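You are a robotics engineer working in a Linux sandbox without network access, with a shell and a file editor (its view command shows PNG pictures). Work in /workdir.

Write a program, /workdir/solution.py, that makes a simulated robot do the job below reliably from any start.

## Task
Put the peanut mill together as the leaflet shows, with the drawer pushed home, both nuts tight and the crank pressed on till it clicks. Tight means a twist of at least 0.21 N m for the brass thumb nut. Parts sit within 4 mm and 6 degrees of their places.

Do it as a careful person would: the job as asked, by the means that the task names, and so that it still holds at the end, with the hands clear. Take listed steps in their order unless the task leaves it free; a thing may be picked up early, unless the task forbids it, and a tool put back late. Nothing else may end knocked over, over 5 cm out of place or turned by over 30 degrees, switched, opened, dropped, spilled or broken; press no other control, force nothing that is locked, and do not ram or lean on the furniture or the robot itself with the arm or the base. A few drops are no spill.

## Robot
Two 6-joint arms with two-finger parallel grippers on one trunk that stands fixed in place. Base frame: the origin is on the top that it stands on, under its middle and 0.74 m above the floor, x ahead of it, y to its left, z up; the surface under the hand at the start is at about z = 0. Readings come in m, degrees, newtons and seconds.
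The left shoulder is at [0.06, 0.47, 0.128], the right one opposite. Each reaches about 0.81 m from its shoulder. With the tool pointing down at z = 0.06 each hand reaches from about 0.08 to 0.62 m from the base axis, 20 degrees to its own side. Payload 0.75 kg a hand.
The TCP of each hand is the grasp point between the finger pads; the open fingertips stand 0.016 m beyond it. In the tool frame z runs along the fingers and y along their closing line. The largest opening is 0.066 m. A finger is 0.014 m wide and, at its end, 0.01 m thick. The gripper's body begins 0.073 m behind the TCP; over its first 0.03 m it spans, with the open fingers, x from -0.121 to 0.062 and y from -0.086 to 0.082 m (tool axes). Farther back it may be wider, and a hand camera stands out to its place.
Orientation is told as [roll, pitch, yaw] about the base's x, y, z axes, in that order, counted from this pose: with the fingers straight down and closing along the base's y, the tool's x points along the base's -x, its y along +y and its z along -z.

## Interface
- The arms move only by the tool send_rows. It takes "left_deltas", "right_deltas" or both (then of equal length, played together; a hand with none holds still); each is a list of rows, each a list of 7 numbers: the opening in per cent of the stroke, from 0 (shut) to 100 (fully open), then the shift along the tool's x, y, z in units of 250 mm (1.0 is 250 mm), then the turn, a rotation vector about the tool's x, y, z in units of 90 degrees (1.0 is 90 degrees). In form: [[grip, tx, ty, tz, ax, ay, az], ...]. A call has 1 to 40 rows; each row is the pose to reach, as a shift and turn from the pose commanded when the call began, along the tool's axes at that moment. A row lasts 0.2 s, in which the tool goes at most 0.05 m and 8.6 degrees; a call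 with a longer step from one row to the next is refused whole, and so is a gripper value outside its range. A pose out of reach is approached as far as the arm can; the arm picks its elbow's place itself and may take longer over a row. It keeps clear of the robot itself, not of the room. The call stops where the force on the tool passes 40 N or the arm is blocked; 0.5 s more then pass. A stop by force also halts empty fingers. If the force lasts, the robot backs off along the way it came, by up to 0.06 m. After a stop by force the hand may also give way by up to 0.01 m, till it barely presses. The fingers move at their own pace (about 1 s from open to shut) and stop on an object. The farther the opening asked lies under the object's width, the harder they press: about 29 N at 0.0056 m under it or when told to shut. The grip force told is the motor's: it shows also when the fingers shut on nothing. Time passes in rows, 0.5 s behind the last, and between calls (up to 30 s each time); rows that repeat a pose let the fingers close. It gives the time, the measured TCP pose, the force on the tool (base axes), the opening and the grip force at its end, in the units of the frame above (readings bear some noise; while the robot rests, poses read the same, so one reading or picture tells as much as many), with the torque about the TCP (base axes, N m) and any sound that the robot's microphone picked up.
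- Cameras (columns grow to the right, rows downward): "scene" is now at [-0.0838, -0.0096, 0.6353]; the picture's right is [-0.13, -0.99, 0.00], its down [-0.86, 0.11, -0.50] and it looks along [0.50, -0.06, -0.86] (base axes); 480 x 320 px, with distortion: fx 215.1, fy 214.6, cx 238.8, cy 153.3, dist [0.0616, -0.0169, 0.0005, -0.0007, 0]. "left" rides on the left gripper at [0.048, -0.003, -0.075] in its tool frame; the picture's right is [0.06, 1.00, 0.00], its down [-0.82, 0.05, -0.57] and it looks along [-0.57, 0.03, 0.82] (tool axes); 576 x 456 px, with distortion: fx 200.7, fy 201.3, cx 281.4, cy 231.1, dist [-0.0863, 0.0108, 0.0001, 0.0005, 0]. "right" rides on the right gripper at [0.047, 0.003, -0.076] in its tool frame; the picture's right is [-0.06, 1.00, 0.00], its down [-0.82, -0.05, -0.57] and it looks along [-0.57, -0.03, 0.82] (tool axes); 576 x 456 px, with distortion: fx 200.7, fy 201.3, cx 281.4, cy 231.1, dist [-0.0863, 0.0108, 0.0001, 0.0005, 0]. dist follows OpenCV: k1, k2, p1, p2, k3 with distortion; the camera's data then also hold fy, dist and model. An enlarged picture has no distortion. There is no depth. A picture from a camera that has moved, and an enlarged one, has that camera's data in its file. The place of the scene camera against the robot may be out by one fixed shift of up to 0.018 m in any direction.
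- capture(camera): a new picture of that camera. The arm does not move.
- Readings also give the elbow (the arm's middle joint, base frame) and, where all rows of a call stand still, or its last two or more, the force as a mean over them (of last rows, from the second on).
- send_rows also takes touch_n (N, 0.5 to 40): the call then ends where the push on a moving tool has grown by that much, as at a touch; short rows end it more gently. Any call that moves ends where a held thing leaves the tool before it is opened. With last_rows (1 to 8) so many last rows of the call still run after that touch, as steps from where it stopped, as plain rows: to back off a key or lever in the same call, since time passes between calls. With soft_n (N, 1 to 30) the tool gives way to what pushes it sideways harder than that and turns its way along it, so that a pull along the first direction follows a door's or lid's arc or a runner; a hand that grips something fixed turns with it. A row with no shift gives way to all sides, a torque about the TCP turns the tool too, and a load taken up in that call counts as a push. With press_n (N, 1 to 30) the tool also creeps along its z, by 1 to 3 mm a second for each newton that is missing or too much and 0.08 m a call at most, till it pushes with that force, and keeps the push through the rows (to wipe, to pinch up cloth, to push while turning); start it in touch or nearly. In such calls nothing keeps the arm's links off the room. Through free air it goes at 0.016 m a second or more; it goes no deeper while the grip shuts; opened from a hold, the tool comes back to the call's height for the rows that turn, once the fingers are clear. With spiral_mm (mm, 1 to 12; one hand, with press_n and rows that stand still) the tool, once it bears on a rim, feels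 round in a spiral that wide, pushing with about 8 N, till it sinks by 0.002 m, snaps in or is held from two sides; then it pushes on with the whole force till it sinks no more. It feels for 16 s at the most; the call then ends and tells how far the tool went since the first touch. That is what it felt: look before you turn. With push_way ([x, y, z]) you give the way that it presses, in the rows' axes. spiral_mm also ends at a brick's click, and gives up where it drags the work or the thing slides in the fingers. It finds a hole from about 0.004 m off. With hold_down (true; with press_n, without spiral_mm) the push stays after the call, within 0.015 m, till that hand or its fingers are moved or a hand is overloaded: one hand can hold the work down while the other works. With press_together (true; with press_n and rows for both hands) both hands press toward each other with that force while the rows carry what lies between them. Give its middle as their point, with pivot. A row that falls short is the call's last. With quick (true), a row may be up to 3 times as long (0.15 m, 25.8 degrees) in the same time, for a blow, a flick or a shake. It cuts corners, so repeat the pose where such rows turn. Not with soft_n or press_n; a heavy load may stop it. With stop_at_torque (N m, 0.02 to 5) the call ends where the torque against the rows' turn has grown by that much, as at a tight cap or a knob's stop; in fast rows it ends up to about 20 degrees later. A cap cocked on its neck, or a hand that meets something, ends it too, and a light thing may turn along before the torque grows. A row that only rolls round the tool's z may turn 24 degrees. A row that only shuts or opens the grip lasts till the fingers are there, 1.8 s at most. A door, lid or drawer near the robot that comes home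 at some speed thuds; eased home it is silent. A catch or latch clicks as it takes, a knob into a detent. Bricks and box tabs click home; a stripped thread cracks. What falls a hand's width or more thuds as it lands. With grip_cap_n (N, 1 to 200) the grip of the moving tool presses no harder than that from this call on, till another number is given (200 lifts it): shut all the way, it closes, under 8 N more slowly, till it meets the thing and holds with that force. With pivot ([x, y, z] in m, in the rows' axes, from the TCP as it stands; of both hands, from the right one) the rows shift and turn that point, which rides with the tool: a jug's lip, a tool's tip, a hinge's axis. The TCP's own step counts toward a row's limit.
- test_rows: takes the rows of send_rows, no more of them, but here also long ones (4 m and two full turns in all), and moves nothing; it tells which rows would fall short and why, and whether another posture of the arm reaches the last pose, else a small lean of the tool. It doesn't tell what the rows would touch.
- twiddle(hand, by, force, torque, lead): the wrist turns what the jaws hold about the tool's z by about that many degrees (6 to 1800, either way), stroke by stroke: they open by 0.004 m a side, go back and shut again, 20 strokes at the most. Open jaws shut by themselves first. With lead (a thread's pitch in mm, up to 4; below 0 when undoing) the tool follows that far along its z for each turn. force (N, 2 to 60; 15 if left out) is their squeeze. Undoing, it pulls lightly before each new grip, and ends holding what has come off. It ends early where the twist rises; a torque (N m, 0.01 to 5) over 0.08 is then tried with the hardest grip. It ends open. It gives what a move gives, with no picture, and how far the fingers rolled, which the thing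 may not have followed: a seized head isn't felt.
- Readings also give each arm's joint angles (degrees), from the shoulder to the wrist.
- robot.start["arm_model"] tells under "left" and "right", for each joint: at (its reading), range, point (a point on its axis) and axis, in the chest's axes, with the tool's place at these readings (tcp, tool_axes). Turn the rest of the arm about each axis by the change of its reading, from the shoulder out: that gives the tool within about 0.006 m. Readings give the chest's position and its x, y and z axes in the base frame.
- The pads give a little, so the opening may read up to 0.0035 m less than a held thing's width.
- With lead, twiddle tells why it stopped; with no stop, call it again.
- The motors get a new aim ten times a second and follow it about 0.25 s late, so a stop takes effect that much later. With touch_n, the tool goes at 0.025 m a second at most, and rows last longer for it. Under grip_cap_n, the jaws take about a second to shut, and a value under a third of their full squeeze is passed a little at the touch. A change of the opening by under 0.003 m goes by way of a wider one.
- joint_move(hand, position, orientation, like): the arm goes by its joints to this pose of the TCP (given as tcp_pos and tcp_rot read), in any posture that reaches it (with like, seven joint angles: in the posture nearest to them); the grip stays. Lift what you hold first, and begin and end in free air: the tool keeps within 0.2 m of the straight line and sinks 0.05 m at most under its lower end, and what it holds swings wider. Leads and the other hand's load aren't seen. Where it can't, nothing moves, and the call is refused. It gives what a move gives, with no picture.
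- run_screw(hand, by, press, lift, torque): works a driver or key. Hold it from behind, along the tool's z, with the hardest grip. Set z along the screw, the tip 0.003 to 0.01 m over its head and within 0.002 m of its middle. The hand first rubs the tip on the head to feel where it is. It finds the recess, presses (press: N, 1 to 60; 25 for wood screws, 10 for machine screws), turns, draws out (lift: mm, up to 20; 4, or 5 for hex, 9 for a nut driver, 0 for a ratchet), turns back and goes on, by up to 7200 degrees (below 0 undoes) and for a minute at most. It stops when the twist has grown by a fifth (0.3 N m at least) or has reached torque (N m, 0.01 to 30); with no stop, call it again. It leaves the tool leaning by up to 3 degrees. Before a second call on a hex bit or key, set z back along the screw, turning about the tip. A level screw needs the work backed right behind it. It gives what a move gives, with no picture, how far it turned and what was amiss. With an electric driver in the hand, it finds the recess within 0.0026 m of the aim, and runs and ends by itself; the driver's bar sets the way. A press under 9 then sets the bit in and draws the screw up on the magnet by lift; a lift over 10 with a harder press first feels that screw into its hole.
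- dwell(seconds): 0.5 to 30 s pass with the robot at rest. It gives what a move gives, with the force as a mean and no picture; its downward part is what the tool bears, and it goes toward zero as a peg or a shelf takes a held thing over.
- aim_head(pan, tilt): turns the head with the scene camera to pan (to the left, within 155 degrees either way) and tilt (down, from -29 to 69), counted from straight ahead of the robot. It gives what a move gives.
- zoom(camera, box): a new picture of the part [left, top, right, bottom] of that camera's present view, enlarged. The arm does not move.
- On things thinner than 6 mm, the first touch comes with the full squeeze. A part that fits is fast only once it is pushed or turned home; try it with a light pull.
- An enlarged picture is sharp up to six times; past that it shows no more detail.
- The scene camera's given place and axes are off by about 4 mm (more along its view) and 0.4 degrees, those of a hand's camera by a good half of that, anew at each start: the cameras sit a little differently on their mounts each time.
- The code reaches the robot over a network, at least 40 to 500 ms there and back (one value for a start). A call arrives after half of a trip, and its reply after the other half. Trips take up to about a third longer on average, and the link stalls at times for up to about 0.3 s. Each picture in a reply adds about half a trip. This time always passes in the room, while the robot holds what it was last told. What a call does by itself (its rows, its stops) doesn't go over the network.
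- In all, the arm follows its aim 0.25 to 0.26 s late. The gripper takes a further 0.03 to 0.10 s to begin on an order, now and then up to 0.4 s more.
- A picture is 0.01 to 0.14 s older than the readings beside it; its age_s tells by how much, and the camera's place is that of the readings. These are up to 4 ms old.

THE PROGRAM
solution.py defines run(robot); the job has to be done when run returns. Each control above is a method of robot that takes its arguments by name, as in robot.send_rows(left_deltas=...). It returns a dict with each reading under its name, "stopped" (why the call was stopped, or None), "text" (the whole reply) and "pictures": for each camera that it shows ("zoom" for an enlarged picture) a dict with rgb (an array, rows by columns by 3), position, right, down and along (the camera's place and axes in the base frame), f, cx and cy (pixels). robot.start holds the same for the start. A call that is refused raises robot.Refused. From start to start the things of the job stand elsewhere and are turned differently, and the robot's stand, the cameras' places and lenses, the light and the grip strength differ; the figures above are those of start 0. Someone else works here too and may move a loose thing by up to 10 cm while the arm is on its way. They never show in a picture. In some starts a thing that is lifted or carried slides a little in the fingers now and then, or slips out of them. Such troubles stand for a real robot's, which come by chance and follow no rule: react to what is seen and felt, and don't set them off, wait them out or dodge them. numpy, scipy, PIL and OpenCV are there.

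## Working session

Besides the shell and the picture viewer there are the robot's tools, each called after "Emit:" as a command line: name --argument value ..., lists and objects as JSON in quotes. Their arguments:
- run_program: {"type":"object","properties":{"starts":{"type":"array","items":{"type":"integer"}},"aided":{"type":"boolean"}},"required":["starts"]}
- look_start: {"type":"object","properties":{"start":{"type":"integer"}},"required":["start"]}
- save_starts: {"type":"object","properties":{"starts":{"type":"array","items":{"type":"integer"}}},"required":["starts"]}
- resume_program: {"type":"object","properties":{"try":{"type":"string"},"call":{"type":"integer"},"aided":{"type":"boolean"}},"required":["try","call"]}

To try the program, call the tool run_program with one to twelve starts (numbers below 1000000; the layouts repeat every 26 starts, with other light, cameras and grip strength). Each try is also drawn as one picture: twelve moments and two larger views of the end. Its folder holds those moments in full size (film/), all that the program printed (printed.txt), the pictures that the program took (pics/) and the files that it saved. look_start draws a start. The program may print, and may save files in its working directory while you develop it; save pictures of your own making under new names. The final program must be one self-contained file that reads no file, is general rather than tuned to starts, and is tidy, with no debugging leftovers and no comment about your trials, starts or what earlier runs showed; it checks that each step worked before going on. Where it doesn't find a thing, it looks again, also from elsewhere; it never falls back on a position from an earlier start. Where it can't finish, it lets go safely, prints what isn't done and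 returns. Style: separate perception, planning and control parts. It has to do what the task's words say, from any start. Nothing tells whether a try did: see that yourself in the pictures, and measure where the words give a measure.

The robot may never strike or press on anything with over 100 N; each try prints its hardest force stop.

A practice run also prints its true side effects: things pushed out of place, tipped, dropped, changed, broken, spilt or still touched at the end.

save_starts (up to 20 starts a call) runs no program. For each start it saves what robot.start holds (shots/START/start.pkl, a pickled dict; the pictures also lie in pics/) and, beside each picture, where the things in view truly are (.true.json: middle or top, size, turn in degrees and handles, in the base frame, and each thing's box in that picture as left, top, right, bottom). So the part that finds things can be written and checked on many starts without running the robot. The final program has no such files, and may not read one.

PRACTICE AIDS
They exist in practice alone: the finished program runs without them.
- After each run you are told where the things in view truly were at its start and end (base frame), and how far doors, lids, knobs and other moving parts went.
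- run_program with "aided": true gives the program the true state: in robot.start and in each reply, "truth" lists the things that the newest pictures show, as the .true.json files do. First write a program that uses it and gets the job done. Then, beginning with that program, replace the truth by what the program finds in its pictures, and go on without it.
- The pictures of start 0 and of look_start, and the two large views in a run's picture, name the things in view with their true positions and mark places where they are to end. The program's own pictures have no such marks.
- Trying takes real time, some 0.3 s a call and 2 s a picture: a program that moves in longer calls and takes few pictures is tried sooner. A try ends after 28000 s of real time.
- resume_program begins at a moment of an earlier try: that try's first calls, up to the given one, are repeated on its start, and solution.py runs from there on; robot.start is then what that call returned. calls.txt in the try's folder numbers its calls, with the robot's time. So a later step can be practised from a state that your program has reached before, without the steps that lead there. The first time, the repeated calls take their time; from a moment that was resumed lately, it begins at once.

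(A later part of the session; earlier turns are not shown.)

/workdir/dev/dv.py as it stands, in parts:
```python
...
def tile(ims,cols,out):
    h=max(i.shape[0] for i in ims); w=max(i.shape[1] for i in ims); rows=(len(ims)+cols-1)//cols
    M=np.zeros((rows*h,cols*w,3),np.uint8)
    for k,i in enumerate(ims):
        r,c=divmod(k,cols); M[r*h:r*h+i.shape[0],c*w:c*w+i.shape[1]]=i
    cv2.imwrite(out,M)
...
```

```bash
cd /workdir; cat dev/sight.py dev/search.py dev/parts.py dev/off.py
```

```text
# ----------------------------------------------------------------------------
# Perception: taking pictures and measuring the parts in them
# ----------------------------------------------------------------------------
SURE, LIKELY, POSSIBLE = 0.68, 0.5, 0.42
NUDGED, SLIPPED, ROCKED = spread((8, 8, 0.5), 0.1, 8), spread(4, 5, 5), spread(0.7, 1, 1)
SEARCH_ORDER = {"body": "left", "cover": "right", "ring": "right", "crank": "right", "hopper": "right",
                "drawer": "left", "near nut": "left", "far nut": "left", "spindle": "right"}
TABLE_HALVES = {"left": (vec(-0.04, -0.06), vec(0.35, 0.42)), "right": (vec(-0.04, -0.42), vec(0.35, 0.06))}


def own_half_first(name):
    return sorted(HANDS, key=lambda half: half != SEARCH_ORDER[name])


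class Sight:
    def __init__(self, link):
        self.link, self.belief = link, link.belief
        self.lenses = {camera: View(picture) for camera, picture in link.robot.start["pictures"].items()}
        self.belief.put("scene camera", self.lenses["scene"].pose, spread(9, 0.45, 0.45))
        for hand in HANDS:
            self.belief.put(hand + " camera", self.lenses[hand].pose, spread(2.3, 0.25, 0.25), hand)

    def thing(self, name):
        solids = gripper(self.link.gap(name)) if name in HANDS else SHAPES[name].solids
        return Thing(solids, self.belief.pose(name))

    def things(self, *without):
        names = [name for name in SHAPES if self.belief.knows(name)] + list(HANDS)
        return [self.thing(name) for name in names if name not in without]

    def picture(self, camera, points, margin=0.0, grain=Shape.grain):
        """An enlarged picture that shows the points, with that margin (m) around them."""
        lens = self.lenses[camera]
        lens.pose = self.belief.pose(camera + " camera")
        around = np.concatenate([points + margin * way for way in (*np.eye(3), *-np.eye(3))])
        uv = np.clip(lens.project(around), 0, lens.size)
        low, high = uv.min(0), uv.max(0)
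        finest = lens.f[0] * grain / np.linalg.norm(points.mean(0) - lens.pose.p)
        half = lens.size / 2 * np.clip(max(*(high - low) / lens.size, finest), 1 / 6, 0.95)
        middle = np.clip((low + high) / 2, half, lens.size - half)
        reply = self.link.call("zoom", camera=camera, box=[float(v) for v in (*(middle - half), *(middle + half))])
        view = View(reply["pictures"]["zoom"], camera + " camera")
        if camera in HANDS:
            tool = view.pose * self.belief.nominal[view.camera].inv()
            angles = self.link.chains[camera].inverse(tool, self.belief.angles[camera])
            if angles is not None:
                self.belief.read_joints(camera, angles)
        view.pose = self.belief.pose(view.camera)
        return view

    def measure(self, view, name, slack=None, least=POSSIBLE):
        """Fit a thing in the view and take that in. If it is not where it should be, allow it `slack`.

        A hand stands for its own fingers. Returns whether the thing was seen.
        """
        view.pose = self.belief.pose(view.camera)
        thing = Thing(fingertips(self.link.gap(name)), self.belief.pose(name)) if name in HANDS else self.thing(name)
        others, prior = self.things(name), self.belief.doubt(name, view.camera)
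        fit, moved = hunt_pose(view, thing, prior, others), False
        if fit.support < SURE and slack is not None:
            wide = hunt_pose(view, thing, prior + slack, others)
            if wide.beats(fit, 0.08):
                fit, moved = wide, True
            holder = self.belief.parent[name]
            if fit.support < SURE and view.camera == f"{holder} camera":
                far = hunt_in_fingers(view, thing, self.belief.pose(holder) * Pose(PINCH), others)
                if far and far.merit > SURE and far.beats(fit, 0.15):
                    self.belief.put(name, far.pose, spread(2, 3, 3), holder)
                    return self.measure(view, name)
        if fit.support < least or fit.count < 20:
            return False
        if moved:
            self.belief.loosen(name, slack)
        self.belief.absorb(name, view.camera, fit)
        return True

    def survey(self, camera, area):
        low, high = area
        corners = [(x, y, z) for x in (low[0], high[0]) for y in (low[1], high[1]) for z in (0, 0.06)]
        return self.picture(camera, np.array(corners))

    def take_stock(self, camera, names, halves=HANDS):
        """Confirm the things at their places or search those halves of the table. Returns the ones not found."""
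        views = {half: self.survey(camera, TABLE_HALVES[half]) for half in halves}
        missing = [name for name in names if not (self.belief.knows(name) and any(
            self.measure(view, name, NUDGED if name == "body" else None, SURE - 0.1) for view in views.values()))]
        for name in missing:
            if name != "body":
                self.belief.forget(name)
        return [name for name in missing if not any(
            self.find(views[half], name, TABLE_HALVES[half])
            for half in own_half_first(name) if half in halves)]

    def find(self, view, name, area):
        """Search the area of the table for a part and take in where it stands. Returns whether it was found."""
        view.pose = self.belief.pose(view.camera)
        shape, others = SHAPES[name], self.things(name)
        standing_around = self.things(name, *HANDS) + [Thing(POLE, Pose())]
        for merit, thing in search_standing(view, shape, area, others):
            if merit * openness(view, thing, others) > LIKELY and not is_covered(thing, standing_around):
                standing = upright(np.r_[thing.pose.p[:2], shape.stands_at], thing.pose.yaw)
                self.belief.put(name, standing, spread((15, 15, 0.5 if name == "body" else 2), 0.15, 5))
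                self.measure(view, name)
                return True
        return False

    def suspects(self, name, half):
        """The ways in which a fallen part may lie on that half of the table, grouped by spot, the best first."""
        area, standing_around = TABLE_HALVES[half], self.things(name, *HANDS) + [Thing(POLE, Pose())]
        candidates = fallen_candidates(self.survey("scene", area), SHAPES[name], area, self.things(name))
        groups = []
        for _, thing in best_first(candidates):
            near = [group for group in groups if np.linalg.norm((group[0].middle - thing.middle)[:2]) < 30 * MM]
            if near:
                near[0].append(thing)
            else:
                groups.append([thing])
        return [group[:16] for group in groups if not is_covered(group[0], standing_around)]

    def tell_apart(self, camera, name, suspects, parent=None):
        """Look closely and take in the best of the suspects, if it is the part. Upright ones are preferred.

        The suspects lie loose on the table or, with the body as their parent, hang on the mill.
        """
        points = np.concatenate([thing.cloud(0.02) for thing in suspects])
        view = self.picture(camera, points, 15 * MM, SHAPES[name].grain)
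        others = self.things(name)

        def merit(fit):
            return fit.merit * (1.0 if parent else openness(view, suspects[0].at(fit.pose), others))

        best = max((hunt_pose(view, thing, HANGING if parent else ASKEW, others) for thing in suspects),
                   key=lambda fit: merit(fit) + 0.04 * (fit.pose.lean < 10))
        if merit(best) > (SURE + 0.07 if parent else SHAPES[name].proof):
            self.belief.put(name, best.pose, spread(5, 4, 4), parent)
            return self.measure(view, name)
        return False
# ----------------------------------------------------------------------------
# Perception: searching the table for a part
# ----------------------------------------------------------------------------
GRID, TILE = 3 * MM, 30
ON_THE_TABLE, ASKEW, HANGING = spread((5, 5, 7), 0.5, 5), spread(7, 12, 8), spread((1.2, 1.2, 5), 2.5, 4)


def best_first(rated_things):
    return sorted(rated_things, key=lambda pair: -pair[0])


def level_steps(ticks):
    grid = np.stack(np.meshgrid(ticks, ticks, indexing="ij"), -1).reshape(-1, 2)
    return np.pad(grid, ((0, 0), (0, 4)))


def visible_surface(view, thing, others=(), side=12):
    """Points of the thing that the view shows, and their materials."""
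    uv = view.project(thing.cloud(15 * MM))
    ticks = [np.linspace(a, b, side + 2)[1:-1] for a, b in zip(uv.min(0), uv.max(0))]
    rays = view.rays(np.stack(np.meshgrid(*ticks), -1).reshape(-1, 2))
    depth, _, material = cast(view.pose.p, rays, [thing])
    seen = depth < cast(view.pose.p, rays, others)[0]
    return view.pose.p + rays[seen] * depth[seen, None], material[seen]


def likeness(view, thing, steps, blur):
    """How well the picture has the colours and the edges of the thing, for each of its level shifts."""
    points, materials = visible_surface(view, thing)
    scores = np.zeros(len(steps))
    if len(points) >= 8:
        colour = view.has_colour(view.project(points + steps[:, None, :3]), materials).mean(1)
        likely = colour > 0.25
        outline = Outline(view, thing) if likely.any() else ()
        if len(outline) >= 6:
            scores[likely] = colour[likely] * edge_scores(outline, thing.pose, steps[likely], blur, limit=70)
    return scores


def likely_places(view, thing, area, count):
    """The best scores and places of the thing as it is shifted from the origin all over the area (two corners)."""
    low, high = area
    tiles = np.ceil((high - low) / (GRID * TILE)).astype(int)
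    steps = level_steps((np.arange(TILE) - (TILE - 1) / 2) * GRID)
    scores = np.zeros(tiles * TILE, np.float32)
    for i, j in np.ndindex(*tiles):
        middle = np.r_[low + (vec(i, j) + 0.5) * GRID * TILE, 0]
        tile = likeness(view, thing.at(thing.pose.shifted(middle)), steps, 1.5)
        scores[i * TILE:(i + 1) * TILE, j * TILE:(j + 1) * TILE] = tile.reshape(TILE, TILE)
    peaks = np.argwhere((scores == cv2.dilate(scores, np.ones((7, 7)))) & (scores > 0.03))
    return best_first((scores[tuple(peak)], thing.at(thing.pose.shifted(np.r_[low + (peak + 0.5) * GRID, 0])))
                      for peak in peaks if np.all(low + peak * GRID < high))[:count]


def best_turn(view, shape, spot, least_yaw):
    """The part's likeliest pose within half a turn, with its round mark at the spot."""
    steps, best = level_steps(np.arange(-2, 3) * 2.5 * MM), (-1.0, None)
    for yaw in least_yaw + np.arange(0, 180, 7.5):
        pose = upright(spot, yaw) * Pose(-shape.mark_at)
        scores = likeness(view, Thing(shape.solids, pose), steps, 2.0)
        if scores.max() > best[0]:
            best = scores.max(), pose.nudged(steps[scores.argmax()])
    return best[1]


def colour_match(view, thing, others):
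    points, materials = visible_surface(view, thing, others, side=26)
    return float(view.has_colour(view.project(points), materials).mean()) if len(points) else 0.0


def is_covered(thing, others):
    """Whether one of the others rises above the thing's foot or above its middle."""
    around = unit(level_steps(vec(-8, 0, 8) * MM)[:, :3] - EZ)
    return any(np.any(cast(point + EZ, around, others)[0] < 1) for point in (thing.pose(12 * MM * EZ), thing.middle))


def openness(view, thing, others):
    """One for a thing that is mostly in plain view; less, the more of its outline the others hide."""
    return min(1.0, len(Outline(view, thing, others)) / (0.7 * len(Outline(view, thing)) + 1))


def rated(view, thing, fit, others):
    return fit.support * colour_match(view, thing.at(fit.pose), others), thing.at(fit.pose)


def standing_candidates(view, shape, area, others):
    """Rough merits and places of a part that stands upright within the area, the best first."""
    poses = []
    for _, mark in likely_places(view, Thing(shape.mark, Pose(shape.stands_at * EZ)), area, 4 if shape.period else 8):
        poses += [best_turn(view, shape, mark.pose.p, yaw - 90) for yaw in range(0, shape.period, 180)] or [mark.pose]
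    return best_first(rated(view, thing, fit_pose(view, thing, ON_THE_TABLE, others, (5, 3, 2)), others)
                      for thing in (Thing(shape.solids, pose) for pose in poses))


def search_standing(view, shape, area, others):
    """Merits and places of a part that stands upright within the area, the best first."""
    return best_first(rated(view, thing, hunt_pose(view, thing, ON_THE_TABLE, others), others)
                      for merit, thing in standing_candidates(view, shape, area, others)[:3] if merit > 0.2)


def resting(solids, R):
    """The solids in that attitude, with their middle over the origin and their lowest point at its height."""
    thing = Thing(solids, Pose(R=R))
    return thing.at(Pose(-np.r_[thing.middle[:2], thing.cloud(5 * MM)[:, 2].min()], R))


def fallen_candidates(view, shape, area, others):
    """Rough merits and places of a part that stands, leans or lies within the area."""
    lying = []
    for attitude in shape.falls_to:
        pose = resting(shape.solids, attitude).pose.shifted(shape.stands_at * EZ)
        lying += likely_places(view, Thing(shape.solids, pose), area, 4)
    candidates = standing_candidates(view, shape, area, others) + [
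        (rated(view, thing, fit_pose(view, thing, ASKEW, others, (5, 3, 2)), others)[0], thing)
        for _, thing in best_first(lying)[:50]]
    return [(merit * openness(view, thing, others), thing) for merit, thing in candidates]


def hunt_in_fingers(view, thing, pinch, others):
    """The best fit of a held thing that may have slid far, and swung about the closing line (y of `pinch`)."""
    ticks, rough = np.arange(-3, 4) * 2 * MM, []
    steps = np.pad([a * pinch.R[:, 0] + b * pinch.R[:, 2] for a in ticks for b in ticks], ((0, 0), (0, 3)))
    for swing in range(-42, 43, 7):
        for drop in vec(-10, 0, 10, 20, 30) * MM:
            pose = pinch * Pose(R=about(EY, swing)) * pinch.inv() * thing.pose * Pose(-drop * EZ)
            outline = Outline(view, thing.at(pose), others)
            if len(outline) >= 40:
                scores = edge_scores(outline, pose, steps, 2.0)
                rough.append((scores.max(), thing.at(pose.nudged(steps[scores.argmax()]))))
    return max((hunt_pose(view, guess, spread(3, 4, 4), others) for _, guess in best_first(rough)[:6]),
               key=lambda fit: fit.merit, default=None)
# ----------------------------------------------------------------------------
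# Planning: how each part is held and where it goes
# ----------------------------------------------------------------------------
@dataclass
class Grasp:
    """A hand's pose in the part's frame, the opening to come with, and how wide the part is there."""
    tool: Pose
    opening: float
    width: float
    standoff: float
    penalty: float = 0.0


@dataclass
class Seat:
    """A part's place in the mill's frame, and its way there.

    It is brought to the level `hover`, has to find its way at each of the `entries`, and runs along its `guides`.
    It has to be seen within its `leeway`, which is wider where a click vouches for the fit.
    """
    place: Pose
    hover: float
    entries: tuple
    guides: tuple
    leeway: float


def seat_at(place, hover, entries, guides=(), leeway=3.4):
    return Seat(Pose(vec(*place) * MM), hover * MM, tuple(vec(*entries) * MM), guides, leeway * MM)


SEATS = {"drawer": seat_at((-56.1, 0, 14), 10, [0]),
         "ring": seat_at((0, 0, 74), 99, [81.1]),
         "spindle": seat_at((0, 0, 76), 158, [125.2], ["ring"]),
         "hopper": seat_at((0, 0, 96), 212, [110]),
         "near nut": seat_at((0, STUD_Y, 100.3), 128, [110], ["hopper"]),
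         "far nut": seat_at((0, -STUD_Y, 100.3), 128, [110], ["hopper"]),
         "cover": seat_at((0, 0, 145), 212, [194, 178], ["hopper", "spindle"]),
         "crank": seat_at((0, 0, 178), 212, [194], ["cover", "spindle"], leeway=5)}
NUTS = ("near nut", "far nut")
FALLEN_OVER, ROUNDABOUT = 35.0, 8.0

# Where a part that has fallen over is pinched to stand it up again, and how far apart its flat ends are (mm).
HOLDS = {"spindle": [(0, 0, z) for z in (58, 42, 74, 90)], "crank": [(0, -70.2, 45)],
         "near nut": [(0, 0, 12)], "far nut": [(0, 0, 12)]}
FLATS = {"crank": 20.3, "near nut": 18.0, "far nut": 18.0}
# The parts that are fitted earlier and so leave room in a tray to stand it up.
ROOM_LEFT_BY = {"spindle": ["ring"], "crank": ["cover"], **dict.fromkeys(NUTS, ["drawer", "hopper"])}
MOUTH, SLOT_HEIGHT, DRAWER_BACK = -55 * MM, 47 * MM, vec(97, 0, 40) * MM


def pinching(point, axes, pinch=PINCH):
    """The tool's pose that has the middle of its pads at the point (mm)."""
    return Pose(vec(*point) * MM - axes @ pinch, axes)


def grasps_for(name):
    """The ways to take a part that stands upright."""
    circle = range(0, 360, 15)
    if name == "drawer":
        return [Grasp(pinching((22, side * 38.3, 30), tool_axes(0, lean)), 30 * MM, 3.4 * MM, 50 * MM,
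                      0.3 * (side < 0) + lean / 60) for side in (1, -1) for lean in (0, 12, 24)]
    if name == "ring":
        return [Grasp(pinching((0, 0, 19), tool_axes(turn, 25)), FULL_GAP, 56 * MM, 45 * MM) for turn in circle]
    if name == "spindle":
        return [Grasp(pinching((0, 0, 58), tool_axes(turn, 30)), 50 * MM, 18 * MM, 55 * MM) for turn in circle]
    if name == "hopper":
        return [Grasp(pinching(about(EZ, turn) @ vec(-41, 0, 44), tool_axes(turn, 16, -90)), 28 * MM, 6 * MM,
                      50 * MM) for turn in circle]
    if name == "cover":
        return [Grasp(pinching((0, 0, 21.5), tool_axes(turn, 30)), 56 * MM, 30 * MM, 45 * MM) for turn in circle]
    if name == "crank":
        return [Grasp(pinching((0, 0, 13), tool_axes(90 + turn, 20 + lean)), 50 * MM, 25.8 * MM, 45 * MM,
                      abs(turn) / 15 + abs(lean) / 10) for turn in (0, -30, 30) for lean in (0, -10, 10)]
    return [nut_grasp(turn, lean) for lean in (0, -12, -22) for turn in circle]


def nut_grasp(turn, lean=0):
    """Only a grasp from straight above serves for screwing; a leaning one gets a nut out of a tight corner."""
    return Grasp(pinching((0, 0, 15), tool_axes(turn, lean), PINCH * EZ), 44 * MM, 27.6 * MM, 45 * MM, abs(lean) / 20)


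def regrasp_cost(grasp):
    """A nut that is held with a lean has to be put down and taken anew."""
    return 7.0 * (grasp.penalty > 0)


def righting_grasps(name, part):
    """The ways to take a part that has fallen over, each with the attitude in which to put it down.

    The fingers close along a level line and swing about it; a nut tips the last of the way by itself.
    A part that lies badly for that is first laid down elsewhere as it is.
    """
    width, up, swing = grasps_for(name)[0].width, part.R[2], 77 if name in NUTS else 110
    floor = Thing(SHAPES[name].solids, part).cloud(5 * MM)[:, 2].min()
    points = [point + up * max(0.0, 13 - (part(point * MM)[2] - floor) / MM) for point in np.array(HOLDS[name], float)]
    downward = bearing(up, (0, 0))

    def grasp(point, turn, lean, roll, width=width, penalty=0.0):
        return Grasp(pinching(point, tool_axes(turn, lean, roll)), width + 18 * MM, width, 45 * MM, penalty)

    ways = [(grasp(point, turn, part.lean - back, roll), about(EY, max(0.0, part.lean - swing)) @ about(EZ, -turn))
            for point in points for turn in (range(0, 360, 45) if part.lean > 160 else [downward])
            for back, roll in ((22, 0), (32, 0), (35, 180), (45, 180))]
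    as_it_is = [grasp(point, downward, part.lean - back, roll, width, ROUNDABOUT)
                for point in points for back in (0, -20) for roll in (0, 180) if name != "crank"]
    if name in FLATS and part.lean < 120:
        as_it_is += [grasp((0, 0, FLATS[name] / 2), downward + lean, 90, roll, FLATS[name] * MM, ROUNDABOUT)
                     for lean in (0, -25, 25) for roll in (-90, 90)]
    return ways + [(way, part.R) for way in as_it_is]


def backed_off(tool, distance):
    return tool.shifted(-distance * tool.R[:, 2])


def tool_for(place, tool_in_part, azimuth=None):
    """The tool's pose that puts the part at the place; a round part is turned so as to give the azimuth."""
    tool = place * tool_in_part
    if azimuth is None:
        return tool
    turn = about(place.R[:, 2], azimuth - bearing(tool.R[:, 0], (0, 0)))
    return Pose(place.p + turn @ (tool.p - place.p), turn @ tool.R)


def drawer_entry(level, pitch):
    """The drawer's pose in the mill's frame with the top of its back that far outside the mouth.

    It enters with its knob raised by `pitch` degrees, which clears the pole, and is level once it is well inside.
    """
    tilt = np.radians(pitch) * np.clip(1 + level / (26 * MM), 0, 1)
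    height = DRAWER_BACK[2] * np.cos(tilt)
    slack = SLOT_HEIGHT - height + min(level, 0) * np.tan(tilt)
    back = vec(MOUTH - level, 0, SEATS["drawer"].place.p[2] + min(slack / 2, 3.2 * MM) + height)
    return Pose(back, rot(tilt * EY)) * Pose(-DRAWER_BACK)


def drawer_push(short, side, azimuth, lean):
    """The shut hand's pose in the mill's frame at the drawer's front, with the drawer that far short of home.

    It bears on one side of the knob. It has the given lean near the pole, and leans back as it nears the mill.
    """
    axes = tool_axes(azimuth, np.interp(short, (5 * MM, 50 * MM), (20, lean)))
    return SEATS["drawer"].place.shifted(-short * EX) * pinching((-16.6, side * 26, 38), axes)


def level_of(name, pose):
    """How far a part at that pose in the mill's frame has come along its way in; the level falls as it goes."""
    return MOUTH - pose(DRAWER_BACK)[0] if name == "drawer" else pose.p[2]


def way_in(name):
    """Poses in the mill's frame at which a part may rest that has been let go over its place."""
    seat, outward = SEATS[name], -EX if name == "drawer" else EZ
    length = seat.entries[0] - level_of(name, seat.place)
    return [seat.place.shifted(outward * step) for step in np.linspace(0, length, int(length / (12 * MM)) + 2)]


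def off_line(name, pose):
    """How far a part at that pose in the mill's frame is beside its way in."""
    return np.linalg.norm(np.delete(pose.p - SEATS[name].place.p, 0 if name == "drawer" else 2))
"""offline replay: from off import *; job,view=load(run,call)"""
import pickle,zlib,glob,json,os,sys,time,types
MODS='head geo mat solids shapes edges search belief sight kin plan parts link arm job'.split()
for _m in MODS: exec(compile(open(f'/workdir/dev/{_m}.py').read(),_m,'exec'))
np.set_printoptions(suppress=True,precision=2,linewidth=190)
def loadpic(path):
    p=json.load(open(path[:-4]+'.json')); p['rgb']=cv2.imread(path)[:,:,::-1].copy()
    for k in ('position','right','down','along'): p[k]=np.array(p[k])
    return p
def restore(job,s):
    b=job.belief; b.x,b.P,b.slots,b.parent,b.angles=s['x'].copy(),s['P'].copy(),s['slots'],s['parent'],s['angles']; b.nominal={k:Pose(*v) for k,v in s['nominal'].items()}
    job.link.readings={**job.link.readings,**{h+'_finger_gap':g for h,g in s['gaps'].items()}}; vars(job).update(s['extra'])
def rundir(run): return glob.glob('/workdir/runs/%03d_*'%run)[0] if isinstance(run,int) else '/workdir/runs/'+run
def jobof(run,ck=None):
    d=rundir(run); st,s=pickle.loads(zlib.decompress(open(d+'/ck%d.bin'%ck if ck else glob.glob(d+'/ck*.bin')[0],'rb').read()))
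    job=Job(types.SimpleNamespace(start=st)); restore(job,s); return job
def views(run): return pickle.load(open(rundir(run)+'/views.pkl','rb'))
def load(run,call):
    job=jobof(run); V=views(run); k=[v[0] for v in V].index(call); restore(job,pickle.loads(V[k][2]))
    files=sorted(f for f in glob.glob(rundir(run)+'/pics/*zoom.png'))
    view=View(loadpic(files[k-len(V)]),V[k][1]); view.pose=job.belief.pose(view.camera); return job,view
def draw(view,things,others=(),scale=1.5,img=None,col=(0,255,0)):
    if img is None: img=cv2.resize(view.rgb[:,:,::-1].copy(),None,fx=scale,fy=scale,interpolation=cv2.INTER_CUBIC)
    for t in things:
        o=Outline(view,t,[x for x in list(things)+list(others) if x is not t])
        if len(o):
            for p in (o.in_picture(t.pose)[0]+.5)*scale-.5: cv2.circle(img,(int(p[0]*16),int(p[1]*16)),14,col,-1,cv2.LINE_AA,4)
    return img
def tile(ims,cols,out='/tmp/m.png'):
    h=max(i.shape[0] for i in ims); w=max(i.shape[1] for i in ims); M=np.zeros(((len(ims)+cols-1)//cols*h,cols*w,3),np.uint8)
    for k,i in enumerate(ims):
        r,c=divmod(k,cols); M[r*h:r*h+i.shape[0],c*w:c*w+i.shape[1]]=i
    cv2.imwrite(out,M)
def s6(s): return '%s %s'%((s[:3]*1000).round(1),np.degrees(s[3:]).round(1))
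def p6(P): return s6(np.r_[P.p,rotvec_of(P.R)])
```

```bash
cd /workdir; cat dev/shapes.py dev/plan.py; sed -n 285,345p runs/055_start14/calls.txt | cut -c1-200
```

```text
# ----------------------------------------------------------------------------
# Perception: the shapes of the mill's parts (mm)
# ----------------------------------------------------------------------------
# The mill's frame lies on the table under the centre pin; the drawer goes in along +x.
STUD_Y = 82.0
BODY = [box((-89.4, 69.2), (-109.4, 109.4), (2, 13.3), IRON),
        box((-55, 56.9), (-98, 98), (60.8, 73.8), WALNUT),
        Lathe([(34, 74.2), (34, 81.1), (28.8, 81.1), (28.8, 74.2)], IRON),
        Lathe([(4, 74), (4, 123), (2, 125.2), (0, 125.2)], CHROME, rims=(1,), sides=(0,))]
for side in (-1, 1):
    BODY += [box((-54.1, 54.3), (side * 42, side * 96), (13.3, 60.8), WALNUT),
             Lathe([(9.85, 74.2), (9.85, 96), (0, 96)], IRON, (0, side * STUD_Y, 0)),
             Lathe([(4, 96), (4, 108), (3, 110), (0, 110)], CHROME, (0, side * STUD_Y, 0), rims=(1, 2), sides=(0,))]

# A part's frame lies in the middle of its underside; the drawer's lies at the back of its front board.
ALONG_MINUS_X = np.array([[0, 0, -1], [0, 1, 0], [1, 0, 0]])
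DRAWER = [box((-7.6, 0), (-47, 47), (0, 45), BEECH),
          box((0, 97), (36.6, 40), (0, 39.7), BEECH), box((0, 97), (-40, -36.6), (0, 39.7), BEECH),
          box((93.6, 97), (-40, 40), (0, 39.7), BEECH), box((0, 97), (-39, 39), (0, 3), BEECH, tracked=False),
          box((0, 3.4), (-39, 39), (0, 39.7), BEECH, tracked=False),
          Lathe([(4.7, 0), (4.7, 10.7), (9.6, 14.5), (9.6, 23), (8.1, 24.5), (0, 24.5)], BRASS, (-7.6, 0, 26.2),
                ALONG_MINUS_X, rims=(2, 3))]
RING = [Lathe([(28, 0), (28, 22), (19.4, 22), (19.4, 0), (28, 0)], IRON, rims=(0, 1, 2), sides=(0,))]
SPINDLE = [Lathe([(0, 0), (17.3, 0), (17.3, 4), (9, 26), (9, 102), (6, 102), (6, 116.5), (4.5, 118), (0, 118)],
                 CHROME, rims=(1, 4, 6), sides=(2, 3, 5))]
HOPPER = [box((-28, 28), (-95, 95), (0, 4), STEEL),
          Lathe([(23.1, 4), (45, 44.8), (45, 54.8), (42, 54.8), (42, 44.8), (20.2, 4.1), (0, 4.1)], STEEL,
                rims=(2, 3, 5), sides=(0, 1))]
HOPPER += [Lathe([(4.9, 4), (4.9, 4.1), (0, 4.1)], UNKNOWN, (0, side * 82, 0), rims=(1,), sides=())
           for side in (-1, 1)]
COVER = [Lathe([(10, 0), (41, 0), (41, 6), (47, 6), (47, 10), (15, 10), (15, 26), (10, 26), (10, 0)], RED,
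               rims=(3, 4, 5, 6, 7), sides=(3, 5))]
NUT = [Lathe([(4.5, 0), (9, 0), (9, 6.3), (13.6, 6.3), (13.6, 18), (4.5, 18), (4.5, 0)], BRASS,
             rims=(0, 1, 3, 4, 5), sides=(1, 3))]
CRANK = [Lathe([(0, 0), (12.9, 0), (12.9, 19.3), (11.9, 20.3), (0, 20.3)], IRON, rims=(1, 2), sides=(1,)),
         box((-7.4, 7.4), (-77.5, 0), (13.8, 19.5), IRON),
         Lathe([(5.7, 19.5), (7.3, 28.8), (13, 42), (12.7, 49), (10, 53), (0, 54)], WALNUT, (0, -70.2, 0),
               rims=(2, 3, 4), sides=(0, 1, 2))]


@dataclass
class Shape:
    """A part's solids and what a search needs.

    That is a round mark on it, the turn after which it looks the same, and the attitudes that a fall may leave it in.
    It is best measured with pixels no finer than its grain, which blurs a knurl. Its proof is the share of its outline
    that nothing else on the table is likely to match.
    """
    solids: list
    mark: list
    mark_at: np.ndarray
    period: int
    stands_at: float = 4 * MM
    falls_to: tuple = ()
    grain: float = 0.3 * MM
    proof: float = 0.68


def tilted(axis, tilts, step):
    """The attitudes with those tilts about the part's axis, turned all round in steps."""
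    return tuple(about(EZ, yaw) @ about(axis, tilt) for tilt in tilts for yaw in range(0, 360, step))


COLLAR_MARK = [BODY[2], box((-50, 50), (-50, 50), (60.8, 73.8), WALNUT, tracked=False)]
KNOB_MARK = [Lathe([(0, 18), (8, 18), (9.5, 23), (9.5, 29), (8, 34), (0, 35)], BRASS, rims=(2, 3), sides=())]
NUT_SHAPE = Shape(NUT, NUT, vec(0, 0, 0), 0, falls_to=tilted(EY, [90], 24) + tilted(EY, [180], 360),
                  grain=0.5 * MM, proof=0.52)
SHAPES = {"body": Shape(BODY, COLLAR_MARK, vec(0, 0, 0), 360, 0.0),
          "drawer": Shape(DRAWER, KNOB_MARK, vec(-26 * MM, 0, 0), 360),
          "ring": Shape(RING, RING, vec(0, 0, 0), 0, falls_to=tilted(EY, [22], 45)),
          "spindle": Shape(SPINDLE, SPINDLE, vec(0, 0, 0), 0, falls_to=tilted(EY, [92], 10), proof=0.75),
          "hopper": Shape(HOPPER, HOPPER[1:2], vec(0, 0, 0), 180, falls_to=tilted(EX, [30], 12)),
          "near nut": NUT_SHAPE,
          "far nut": NUT_SHAPE,
          "cover": Shape(COVER, COVER, vec(0, 0, 0), 0, falls_to=tilted(EY, [25, 50], 30)),
          "crank": Shape(CRANK, CRANK[:1], vec(0, 0, 0), 360, falls_to=tilted(EY, [-85, 85], 15))}


def fingertips(gap):
    """The outlines of a hand's fingers as its own camera sees them, in the tool's frame."""
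    corners = [(-1.75, 0.3, 16.8), (7.9, 0.3, 16.8), (-1.75, 3.6, 16.8), (7.9, 3.6, 16.8),
               (-11.1, 2.3, -15), (14.8, 2.3, -15), (-11.1, 15.5, -15), (14.8, 15.5, -15)]
    return [Block([(x, side * (gap / MM / 2 + y), z) for x, y, z in corners], IRON, [(0, 1), (0, 4), (3, 7)])
            for side in (-1, 1)]


def gripper(gap):
    """The room that a hand takes up, in the tool's frame; the two fingers come first."""
    slices = [((-3, 9), (-0.3, 4.6), 17.5), ((-13, 16.5), (1.3, 17), -15), ((-28, 28), (4, 30), -48),
              ((-21, 21), (6, 30), -70)]
    fingers = [Block([(x, side * (gap / MM / 2 + y), z) for xs, ys, z in slices for x in xs for y in ys], FINGER)
               for side in (-1, 1)]
    return fingers + HAND_BODY


PINCH = vec(2.5, 0, 9) * MM
HAND_BODY = [box((-21, 21), (-86, 86), (-100, -70), FINGER), box((21, 58), (-22, 22), (-105, -66), FINGER),
             box((-45, -21), (-25, 25), (-130, -80), FINGER), box((-121, -45), (-28, 28), (-135, -86), FINGER),
             box((-35, 35), (-35, 35), (-220, -100), FINGER)]

# The robot's fixed parts: the camera's pole at the origin and the foot of an arm under its shoulder.
POLE = [Lathe([(48, 0), (48, 43), (44, 45), (44, 57), (32, 60), (32, 102), (20, 104), (20, 300)], FINGER)]
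ARM_FOOT = [Lathe([(115, 0), (115, 15), (70, 20), (70, 85), (55, 90), (55, 170)], FINGER)]

# The rough shapes of a hand and of a foot that the robot itself keeps apart.
HAND_GUARD = [box((-24, 21), (-55, 55), (-110, -36), FINGER)]
FOOT_GUARD = [Lathe([(115, 0), (115, 114), (52, 114), (52, 170)], FINGER)]
# ----------------------------------------------------------------------------
# Planning: paths, clearance and grasps
# ----------------------------------------------------------------------------
ROW_TIME = 0.2
SAG_ROOM = 18 * MM
AWKWARD, FORBIDDEN = 12.0, 45.0
SHARED_AREA, POLE_ROOM = (vec(0.06, -0.045), vec(0.16, 0.05)), 0.099
DETOURS = [(0.0, 1), (0.07, 1), (0.07, 0), (0.14, 1), (0.14, 0)]


def tool_axes(azimuth, lean=0.0, roll=0.0):
    """Fingers that point down and lean toward the azimuth; with no roll the camera is on the low side."""
    return about(EZ, azimuth) @ about(EY, -lean) @ TOOL_DOWN @ about(EZ, roll)


def cheapest(options):
    return min(options, key=lambda option: option[0])


def bearing(source, target):
    return np.degrees(np.arctan2(target[1] - source[1], target[0] - source[0]))


def straight_path(chain, q, goal, speed, goal_angles=None):
    """Joint angles, one set for each row, that take the tool along a straight line and ease in and out."""
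    start = chain.forward(q)
    end = chain.inverse(goal, q) if goal_angles is None else goal_angles
    if end is None:
        raise Trouble("a pose is out of reach")
    length = max(np.linalg.norm(goal.p - start.p), 0.2 * np.abs(end - q).max())
    count = int(1.3 * length / (speed * ROW_TIME)) + 2
    path = []
    for t in np.arange(1, count + 1) / count:
        share = 0.4 * t + 0.3 * (1 - np.cos(np.pi * t))
        between = q + share * (end - q)
        R = chain.forward(between).R
        along = unit(start.R[:, 2] + share * (goal.R[:, 2] - start.R[:, 2]))
        angles = chain.inverse(Pose(start.p + share * (goal.p - start.p), rot_between(R[:, 2], along) @ R), between)
        path.append(between if angles is None or np.abs(angles - between).max() > 0.8 else angles)
    return path


def path_through(chain, q, stops):
    """Joint angles from the first stop, which lies near q, through the others; None if one is out of reach."""
    angles = [chain.inverse(stops[0], q)] + [chain.natural(stop) for stop in stops[1:]]
    if any(stop is None for stop in angles):
        return None
    path = angles[:1]
    for stop, end in zip(stops[1:], angles[1:]):
        path += straight_path(chain, path[-1], stop, 0.13, end)
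    return path


class Planner:
    """Judges poses of a hand against the arm's reach and against everything that is known to stand around."""

    def __init__(self, sight):
        self.sight, self.belief, self.chains = sight, sight.belief, sight.link.chains
        feet, guards = ([Thing(solids, Pose(chain.shoulder * vec(1, 1, 0))) for chain in self.chains.values()]
                        for solids in (ARM_FOOT, FOOT_GUARD))
        self.fixtures, self.guards = (np.concatenate([thing.cloud(10 * MM) for thing in (Thing(POLE, Pose()), *things)])
                                      for things in (feet, guards))
        self.pole, self.tried_grasps = Thing(POLE, Pose()).cloud(10 * MM), []

    def obstacles(self, *without):
        return np.concatenate([self.fixtures] + [thing.cloud(8 * MM) for thing in self.sight.things(*without)])

    @staticmethod
    def clearance(solids, pose, obstacles):
        """How far the solids at that pose stay from the points, up to 30 mm."""
        local, room = pose.inv()(obstacles).T.copy(), 30 * MM
        for solid in solids:
            low, high = solid.corners.min(0)[:, None] - room, solid.corners.max(0)[:, None] + room
            room = solid.distance(local[:, np.all((local > low) & (local < high), 0)].T).min(initial=room)
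        return room

    def strain(self, hand, pose):
        """A cost that grows toward the limits of the arm's reach and toward a straight wrist."""
        q = self.chains[hand].natural(pose)
        if q is None:
            return np.inf
        elbow, forearm, wrist, roll = np.abs(np.degrees(q[2:]))
        excess = vec((55 - elbow) / 15, (elbow - 150) / 15, (forearm - 60) / 30, (22 - wrist) / 10, (roll - 150) / 10)
        return np.sum(np.maximum(excess, 0) ** 2)

    def cost(self, hand, poses, gap, obstacles):
        """How awkward it is for the hand to take these poses. The fingers may come closer than the rest of it."""
        solids, total = gripper(gap), 0.0
        for pose in poses:
            heights = [pose(solid.corners)[:, 2].min() for solid in solids]
            room = min(self.clearance(solids[:2], pose, obstacles) + 8 * MM, 3 * min(heights[:2]) + 5 * MM,
                       self.clearance(solids[2:], pose, obstacles), min(heights[2:]) - 15 * MM,
                       3 * self.clearance(HAND_GUARD, pose, self.guards) - 5 * MM)
            total += self.strain(hand, pose) + (max(0.0, 20 * MM - room) / (7 * MM)) ** 2
        return total

    def viewpoint(self, hand, point):
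        """A pose from which the hand's camera looks down at the point aslant: from behind or else from the side."""
        shoulder = self.chains[hand].shoulder
        azimuth, back = bearing(shoulder, point), min(np.linalg.norm((point - shoulder)[:2]) - 0.2, 0.06)
        aside = 0.8 * (0.06 - back) * np.sign(shoulder[1])
        return Pose(point * vec(1, 1, 0) + about(EZ, azimuth) @ vec(-back, aside, 0.19), tool_axes(azimuth, 5))

    def grasp_cost(self, hand, grasp, part, obstacles):
        tool = part * grasp.tool
        failures = sum(apart(tool, failed) < 18 * MM for failed in self.tried_grasps)
        on_pole = self.clearance(gripper(grasp.opening), tool, self.pole) < 3 * MM
        return grasp.penalty + 3 * failures + FORBIDDEN * on_pole + self.cost(
            hand, [tool, backed_off(tool, grasp.standoff)], grasp.opening, obstacles)

    def best_grasp(self, hand, name, part, later_cost=lambda grasp: 0.0):
        """The cost of the least awkward way to take the part at that pose, and that way."""
        obstacles = self.obstacles(hand, name)
        return cheapest((later_cost(grasp) + self.grasp_cost(hand, grasp, part, obstacles), grasp)
                        for grasp in grasps_for(name))

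    def bare_spots(self, name):
        """The roomiest bare spot in each row of the area that both hands reach, each after its drawback."""
        (x0, y0), (x1, y1) = SHARED_AREA
        view, obstacles = self.sight.survey("scene", SHARED_AREA), self.obstacles(name, *HANDS)
        disc = level_steps(np.linspace(-22, 22, 7) * MM)[:, :3]

        def rated_spot(x, y):
            room = np.linalg.norm(obstacles[obstacles[:, 2] < 0.06, :2] - (x, y), axis=1).min()
            bare = view.has_colour(view.project(disc + (x, y, 0)), WALNUT).mean()
            return max(0.0, 55 * MM - room) / (12 * MM) + 30 * (1 - bare) + abs(y) / (30 * MM), Pose((x, y, 0))

        return [cheapest(rated_spot(x, y) for x in np.arange(x0, x1, 0.005) if np.hypot(x, y) > POLE_ROOM)
                for y in np.arange(y0, y1, 0.015)]

    def meeting_place(self, name, giver, grasp, taker):
        """The pose in which a hand puts down a part, held with that grasp, for the taker."""
        obstacles, options = self.obstacles(name, *HANDS), []
        for drawback, spot in self.bare_spots(name):
            taking = self.best_grasp(taker, name, spot, regrasp_cost)[0]
            for place in (upright(spot.p, yaw) for yaw in range(0, 360, 15)):
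                options.append((drawback + taking + self.grasp_cost(giver, grasp, place, obstacles), place))
        return cheapest(options)[1]

    def way_to_right(self, name, vacated):
        """The hand and the grasp with which to stand a fallen part up, and the pose in which to put it down.

        That is at a vacated place in the tray or, for a round part, on the bare table.
        """
        solids, obstacles, options = SHAPES[name].solids, self.obstacles(name, *HANDS), []
        spots = [(0.0, Pose(place)) for place in vacated] + ([] if SHAPES[name].period else self.bare_spots(name))
        bounds = [Block(Thing(solids, Pose()).cloud(20 * MM) / MM, UNKNOWN)]

        def ways(part, hands):
            return sorted(((self.grasp_cost(hand, grasp, part, obstacles), hand, grasp, attitude) for hand in hands
                           for grasp, attitude in righting_grasps(name, part)), key=lambda way: way[0])

        def taking_anew(hand, place):
            return ways(place, [hand])[0][0] if place.lean > FALLEN_OVER else self.best_grasp(hand, name, place)[0]

        for taking, hand, grasp, attitude in ways(self.belief.pose(name), HANDS)[:4]:
            settled = resting(solids, attitude).pose
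            for drawback, spot in spots:
                for place in (upright(spot.p, yaw) * settled for yaw in range(0, 360, 20)):
                    crowding = max(0.0, 12 * MM - self.clearance(bounds, place, obstacles)) / (2 * MM)
                    placing = drawback + crowding + self.grasp_cost(hand, grasp, place, obstacles) - grasp.penalty
                    options.append((taking + placing, hand, grasp, place))
        cost, *way = cheapest((cost + taking_anew(hand, place), hand, grasp, place)
                              for cost, hand, grasp, place in sorted(options, key=lambda option: option[0])[:40])
        if cost > 2 * AWKWARD:
            raise Trouble(f"the {name} has fallen where it cannot be taken")
        return way

    def drawer_pitch(self, hand, tool_in_drawer):
        """The least awkward pitch at which to bring in the drawer, held in that way, and its cost."""
        mill, obstacles = self.belief.pose("body"), self.obstacles(hand, "drawer")
        front = [Block(solid.cloud(10 * MM) / MM, UNKNOWN) for solid in (DRAWER[0], DRAWER[-1])]
        rated = []
        for pitch in (0, 15, 28, 40):
            poses = [mill * drawer_entry(level, pitch) for level in vec(10, 0, -10, -18, -26) * MM]
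            room = min(self.clearance(front, pose, self.fixtures) for pose in poses)
            holding = self.cost(hand, [pose * tool_in_drawer for pose in poses[::2]], 0.0, obstacles)
            rated.append((pitch / 20 + (max(0.0, 10 * MM - room) / (3 * MM)) ** 2 + holding, pitch))
        return min(rated)

    def way_to_push(self, hand, short):
        """The least awkward side, azimuth and lean at which to push the drawer that last stretch."""
        mill, obstacles = self.belief.pose("body"), self.obstacles(hand, "drawer")
        ways = [(side, azimuth, lean) for side in (1, -1) for azimuth in (0, -15, 15, 30) for lean in (20, 10, 0, -10)]
        return min(ways, key=lambda way: (20 - way[2]) / 40 + self.cost(
            hand, [mill * drawer_push(distance, *way) for distance in (short + 8 * MM, short / 2, 0)], 0.0, obstacles))

    def route(self, hand, goal, gap, load=None):
        """Joint angles that take the hand up and across to a place over the goal, clear of everything."""
        chain, q = self.chains[hand], self.belief.angles[hand] + self.belief.joint_error(hand)
        start = chain.forward(q)
        solids, obstacles = gripper(gap), self.obstacles(hand, load)
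        if load is not None:
            solids = solids + [Block(start.inv()(self.sight.thing(load).cloud(20 * MM)) / MM, UNKNOWN)]
        roomiest = (-np.inf, None)
        for detour, turn_early in DETOURS:
            for height in min(start.p[2], goal.p[2]) + np.r_[-1, np.arange(0, 0.25, 0.015)]:
                stops = [Pose(np.r_[pose.p[:2], max(pose.p[2], height)], pose.R)
                         for pose in (start, goal.shifted(SAG_ROOM * EZ))]
                if detour:
                    stops.insert(1, Pose((stops[0].p + stops[1].p) / 2 + detour * EX, stops[turn_early].R))
                across = path_through(chain, q, stops)
                if across is None:
                    break
                rooms = [self.clearance(solids, chain.forward(angles), obstacles) for angles in across]
                path = (straight_path(chain, q, stops[0], 0.1) if stops[0].p[2] > start.p[2] else []) + across[1:]
                if min(rooms) >= max(4 * MM, min(25 * MM, rooms[0] - 3 * MM, rooms[-1] - 3 * MM)):
                    return path
                if min(rooms) > roomiest[0] + 1 * MM:
                    roomiest = min(rooms), path
        if roomiest[0] < 4 * MM:
            raise Trouble(f"there is no free way for the {hand} hand")
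        return roomiest[1]
285 957.6 s zoom
286 965.0 s send_rows
287 966.5 s send_rows
288 966.5 s zoom
289 972.5 s send_rows
290 972.5 s zoom
291 975.3 s send_rows
292 976.5 s send_rows
293 977.7 s send_rows
294 979.1 s send_rows
295 981.4 s send_rows
296 985.0 s send_rows
297 986.2 s send_rows
298 987.4 s send_rows
299 991.5 s send_rows
300 993.0 s send_rows
301 993.0 s zoom
302 993.2 s zoom
303 1010.6 s zoom
304 1010.7 s zoom
305 1030.7 s send_rows
306 1032.1 s send_rows
307 1032.2 s zoom
308 1043.5 s send_rows
309 1044.8 s send_rows
310 1047.8 s send_rows
311 1049.2 s send_rows
312 1049.3 s zoom
313 1057.8 s send_rows
314 1059.2 s send_rows
315 1059.3 s zoom
316 1062.5 s zoom
317 1096.2 s send_rows
318 1097.8 s send_rows
319 1097.9 s zoom
320 1109.5 s send_rows
321 1111.0 s send_rows
322 1111.1 s zoom
323 1140.9 s send_rows
324 1142.3 s send_rows
325 1142.4 s zoom
326 1149.7 s send_rows
327 1151.1 s send_rows
328 1151.2 s zoom
329 1155.9 s send_rows
330 1157.3 s send_rows
331 1157.4 s zoom
332 1192.6 s send_rows
333 1194.4 s send_rows
334 1194.5 s zoom
335 1208.1 s send_rows
336 1209.5 s send_rows
337 1209.6 s zoom
338 1221.6 s send_rows
339 1223.0 s send_rows
340 1223.1 s zoom
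341 1229.5 s send_rows
342 1230.9 s send_rows
343 1231.0 s zoom
344 1235.2 s send_rows
345 1238.0 s send_rows
```

```bash
cd /workdir; ls runs/055_start14/ ; ls runs/055_start14/pics/*.png | wc -l; ls runs/055_start14/pics/*.png | sed -n 70,130p | xargs -n1 basename | tr '\n' ' '; grep -c zoom runs/055_start14/calls.txt; grep zoom runs/055_start14/calls.txt | awk '{print NR": "$1}' | sed -n 85,120p | tr '\n' ' '
```

```text
calls.txt
film
film.png
pics
printed.txt
solution.py
190
267_zoom.png 294_zoom.png 298_zoom.png 301_zoom.png 307_zoom.png 308_zoom.png 310_zoom.png 311_zoom.png 313_zoom.png 314_zoom.png 316_zoom.png 317_zoom.png 320_zoom.png 321_zoom.png 325_zoom.png 326_zoom.png 329_zoom.png 332_zoom.png 334_zoom.png 346_zoom.png 347_zoom.png 348_zoom.png 349_zoom.png 352_zoom.png 358_zoom.png 361_zoom.png 362_zoom.png 365_zoom.png 369_zoom.png 372_zoom.png 375_zoom.png 378_zoom.png 382_zoom.png 385_zoom.png 388_zoom.png 391_zoom.png 395_zoom.png 396_zoom.png 397_zoom.png 398_zoom.png 402_zoom.png 407_zoom.png 410_zoom.png 411_zoom.png 415_zoom.png 418_zoom.png 421_zoom.png 424_zoom.png 427_zoom.png 431_zoom.png 434_zoom.png 437_zoom.png 440_zoom.png 444_zoom.png 445_zoom.png 446_zoom.png 447_zoom.png 451_zoom.png 456_zoom.png 459_zoom.png 460_zoom.png 187
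85: 290 86: 301 87: 302 88: 303 89: 304 90: 307 91: 312 92: 315 93: 316 94: 319 95: 322 96: 325 97: 328 98: 331 99: 334 100: 337 101: 340 102: 343 103: 347 104: 348 105: 349 106: 350 107: 353 108: 358 109: 361 110: 362 111: 365 112: 368 113: 371 114: 374 115: 377 116: 380 117: 383 118: 386 119: 389 120: 393 
```

```bash
cd /workdir; cat > /tmp/a.py <<'E'
import sys; sys.path.insert(0,"/workdir/dev"); from off import *
d='/workdir/runs/055_start14/pics/'
ims=[]
for n in (329,332,334,346,347,348,349,352,358,361,362,365,369,372,375,378):
    i=cv2.imread(d+'%03d_zoom.png'%n); print(n,i.shape); i=cv2.resize(i,(480,360)); cv2.putText(i,str(n),(5,25),0,.8,(0,255,255),2); ims.append(i)
tile(ims,4)
E
python3 /tmp/a.py
```

```text
329 (454, 576, 3)
332 (454, 576, 3)
334 (454, 576, 3)
346 (320, 480, 3)
347 (320, 480, 3)
348 (320, 480, 3)
349 (320, 480, 3)
352 (454, 576, 3)
358 (454, 576, 3)
361 (320, 480, 3)
362 (320, 480, 3)
365 (454, 576, 3)
369 (454, 576, 3)
372 (454, 576, 3)
375 (454, 576, 3)
378 (320, 480, 3)
```

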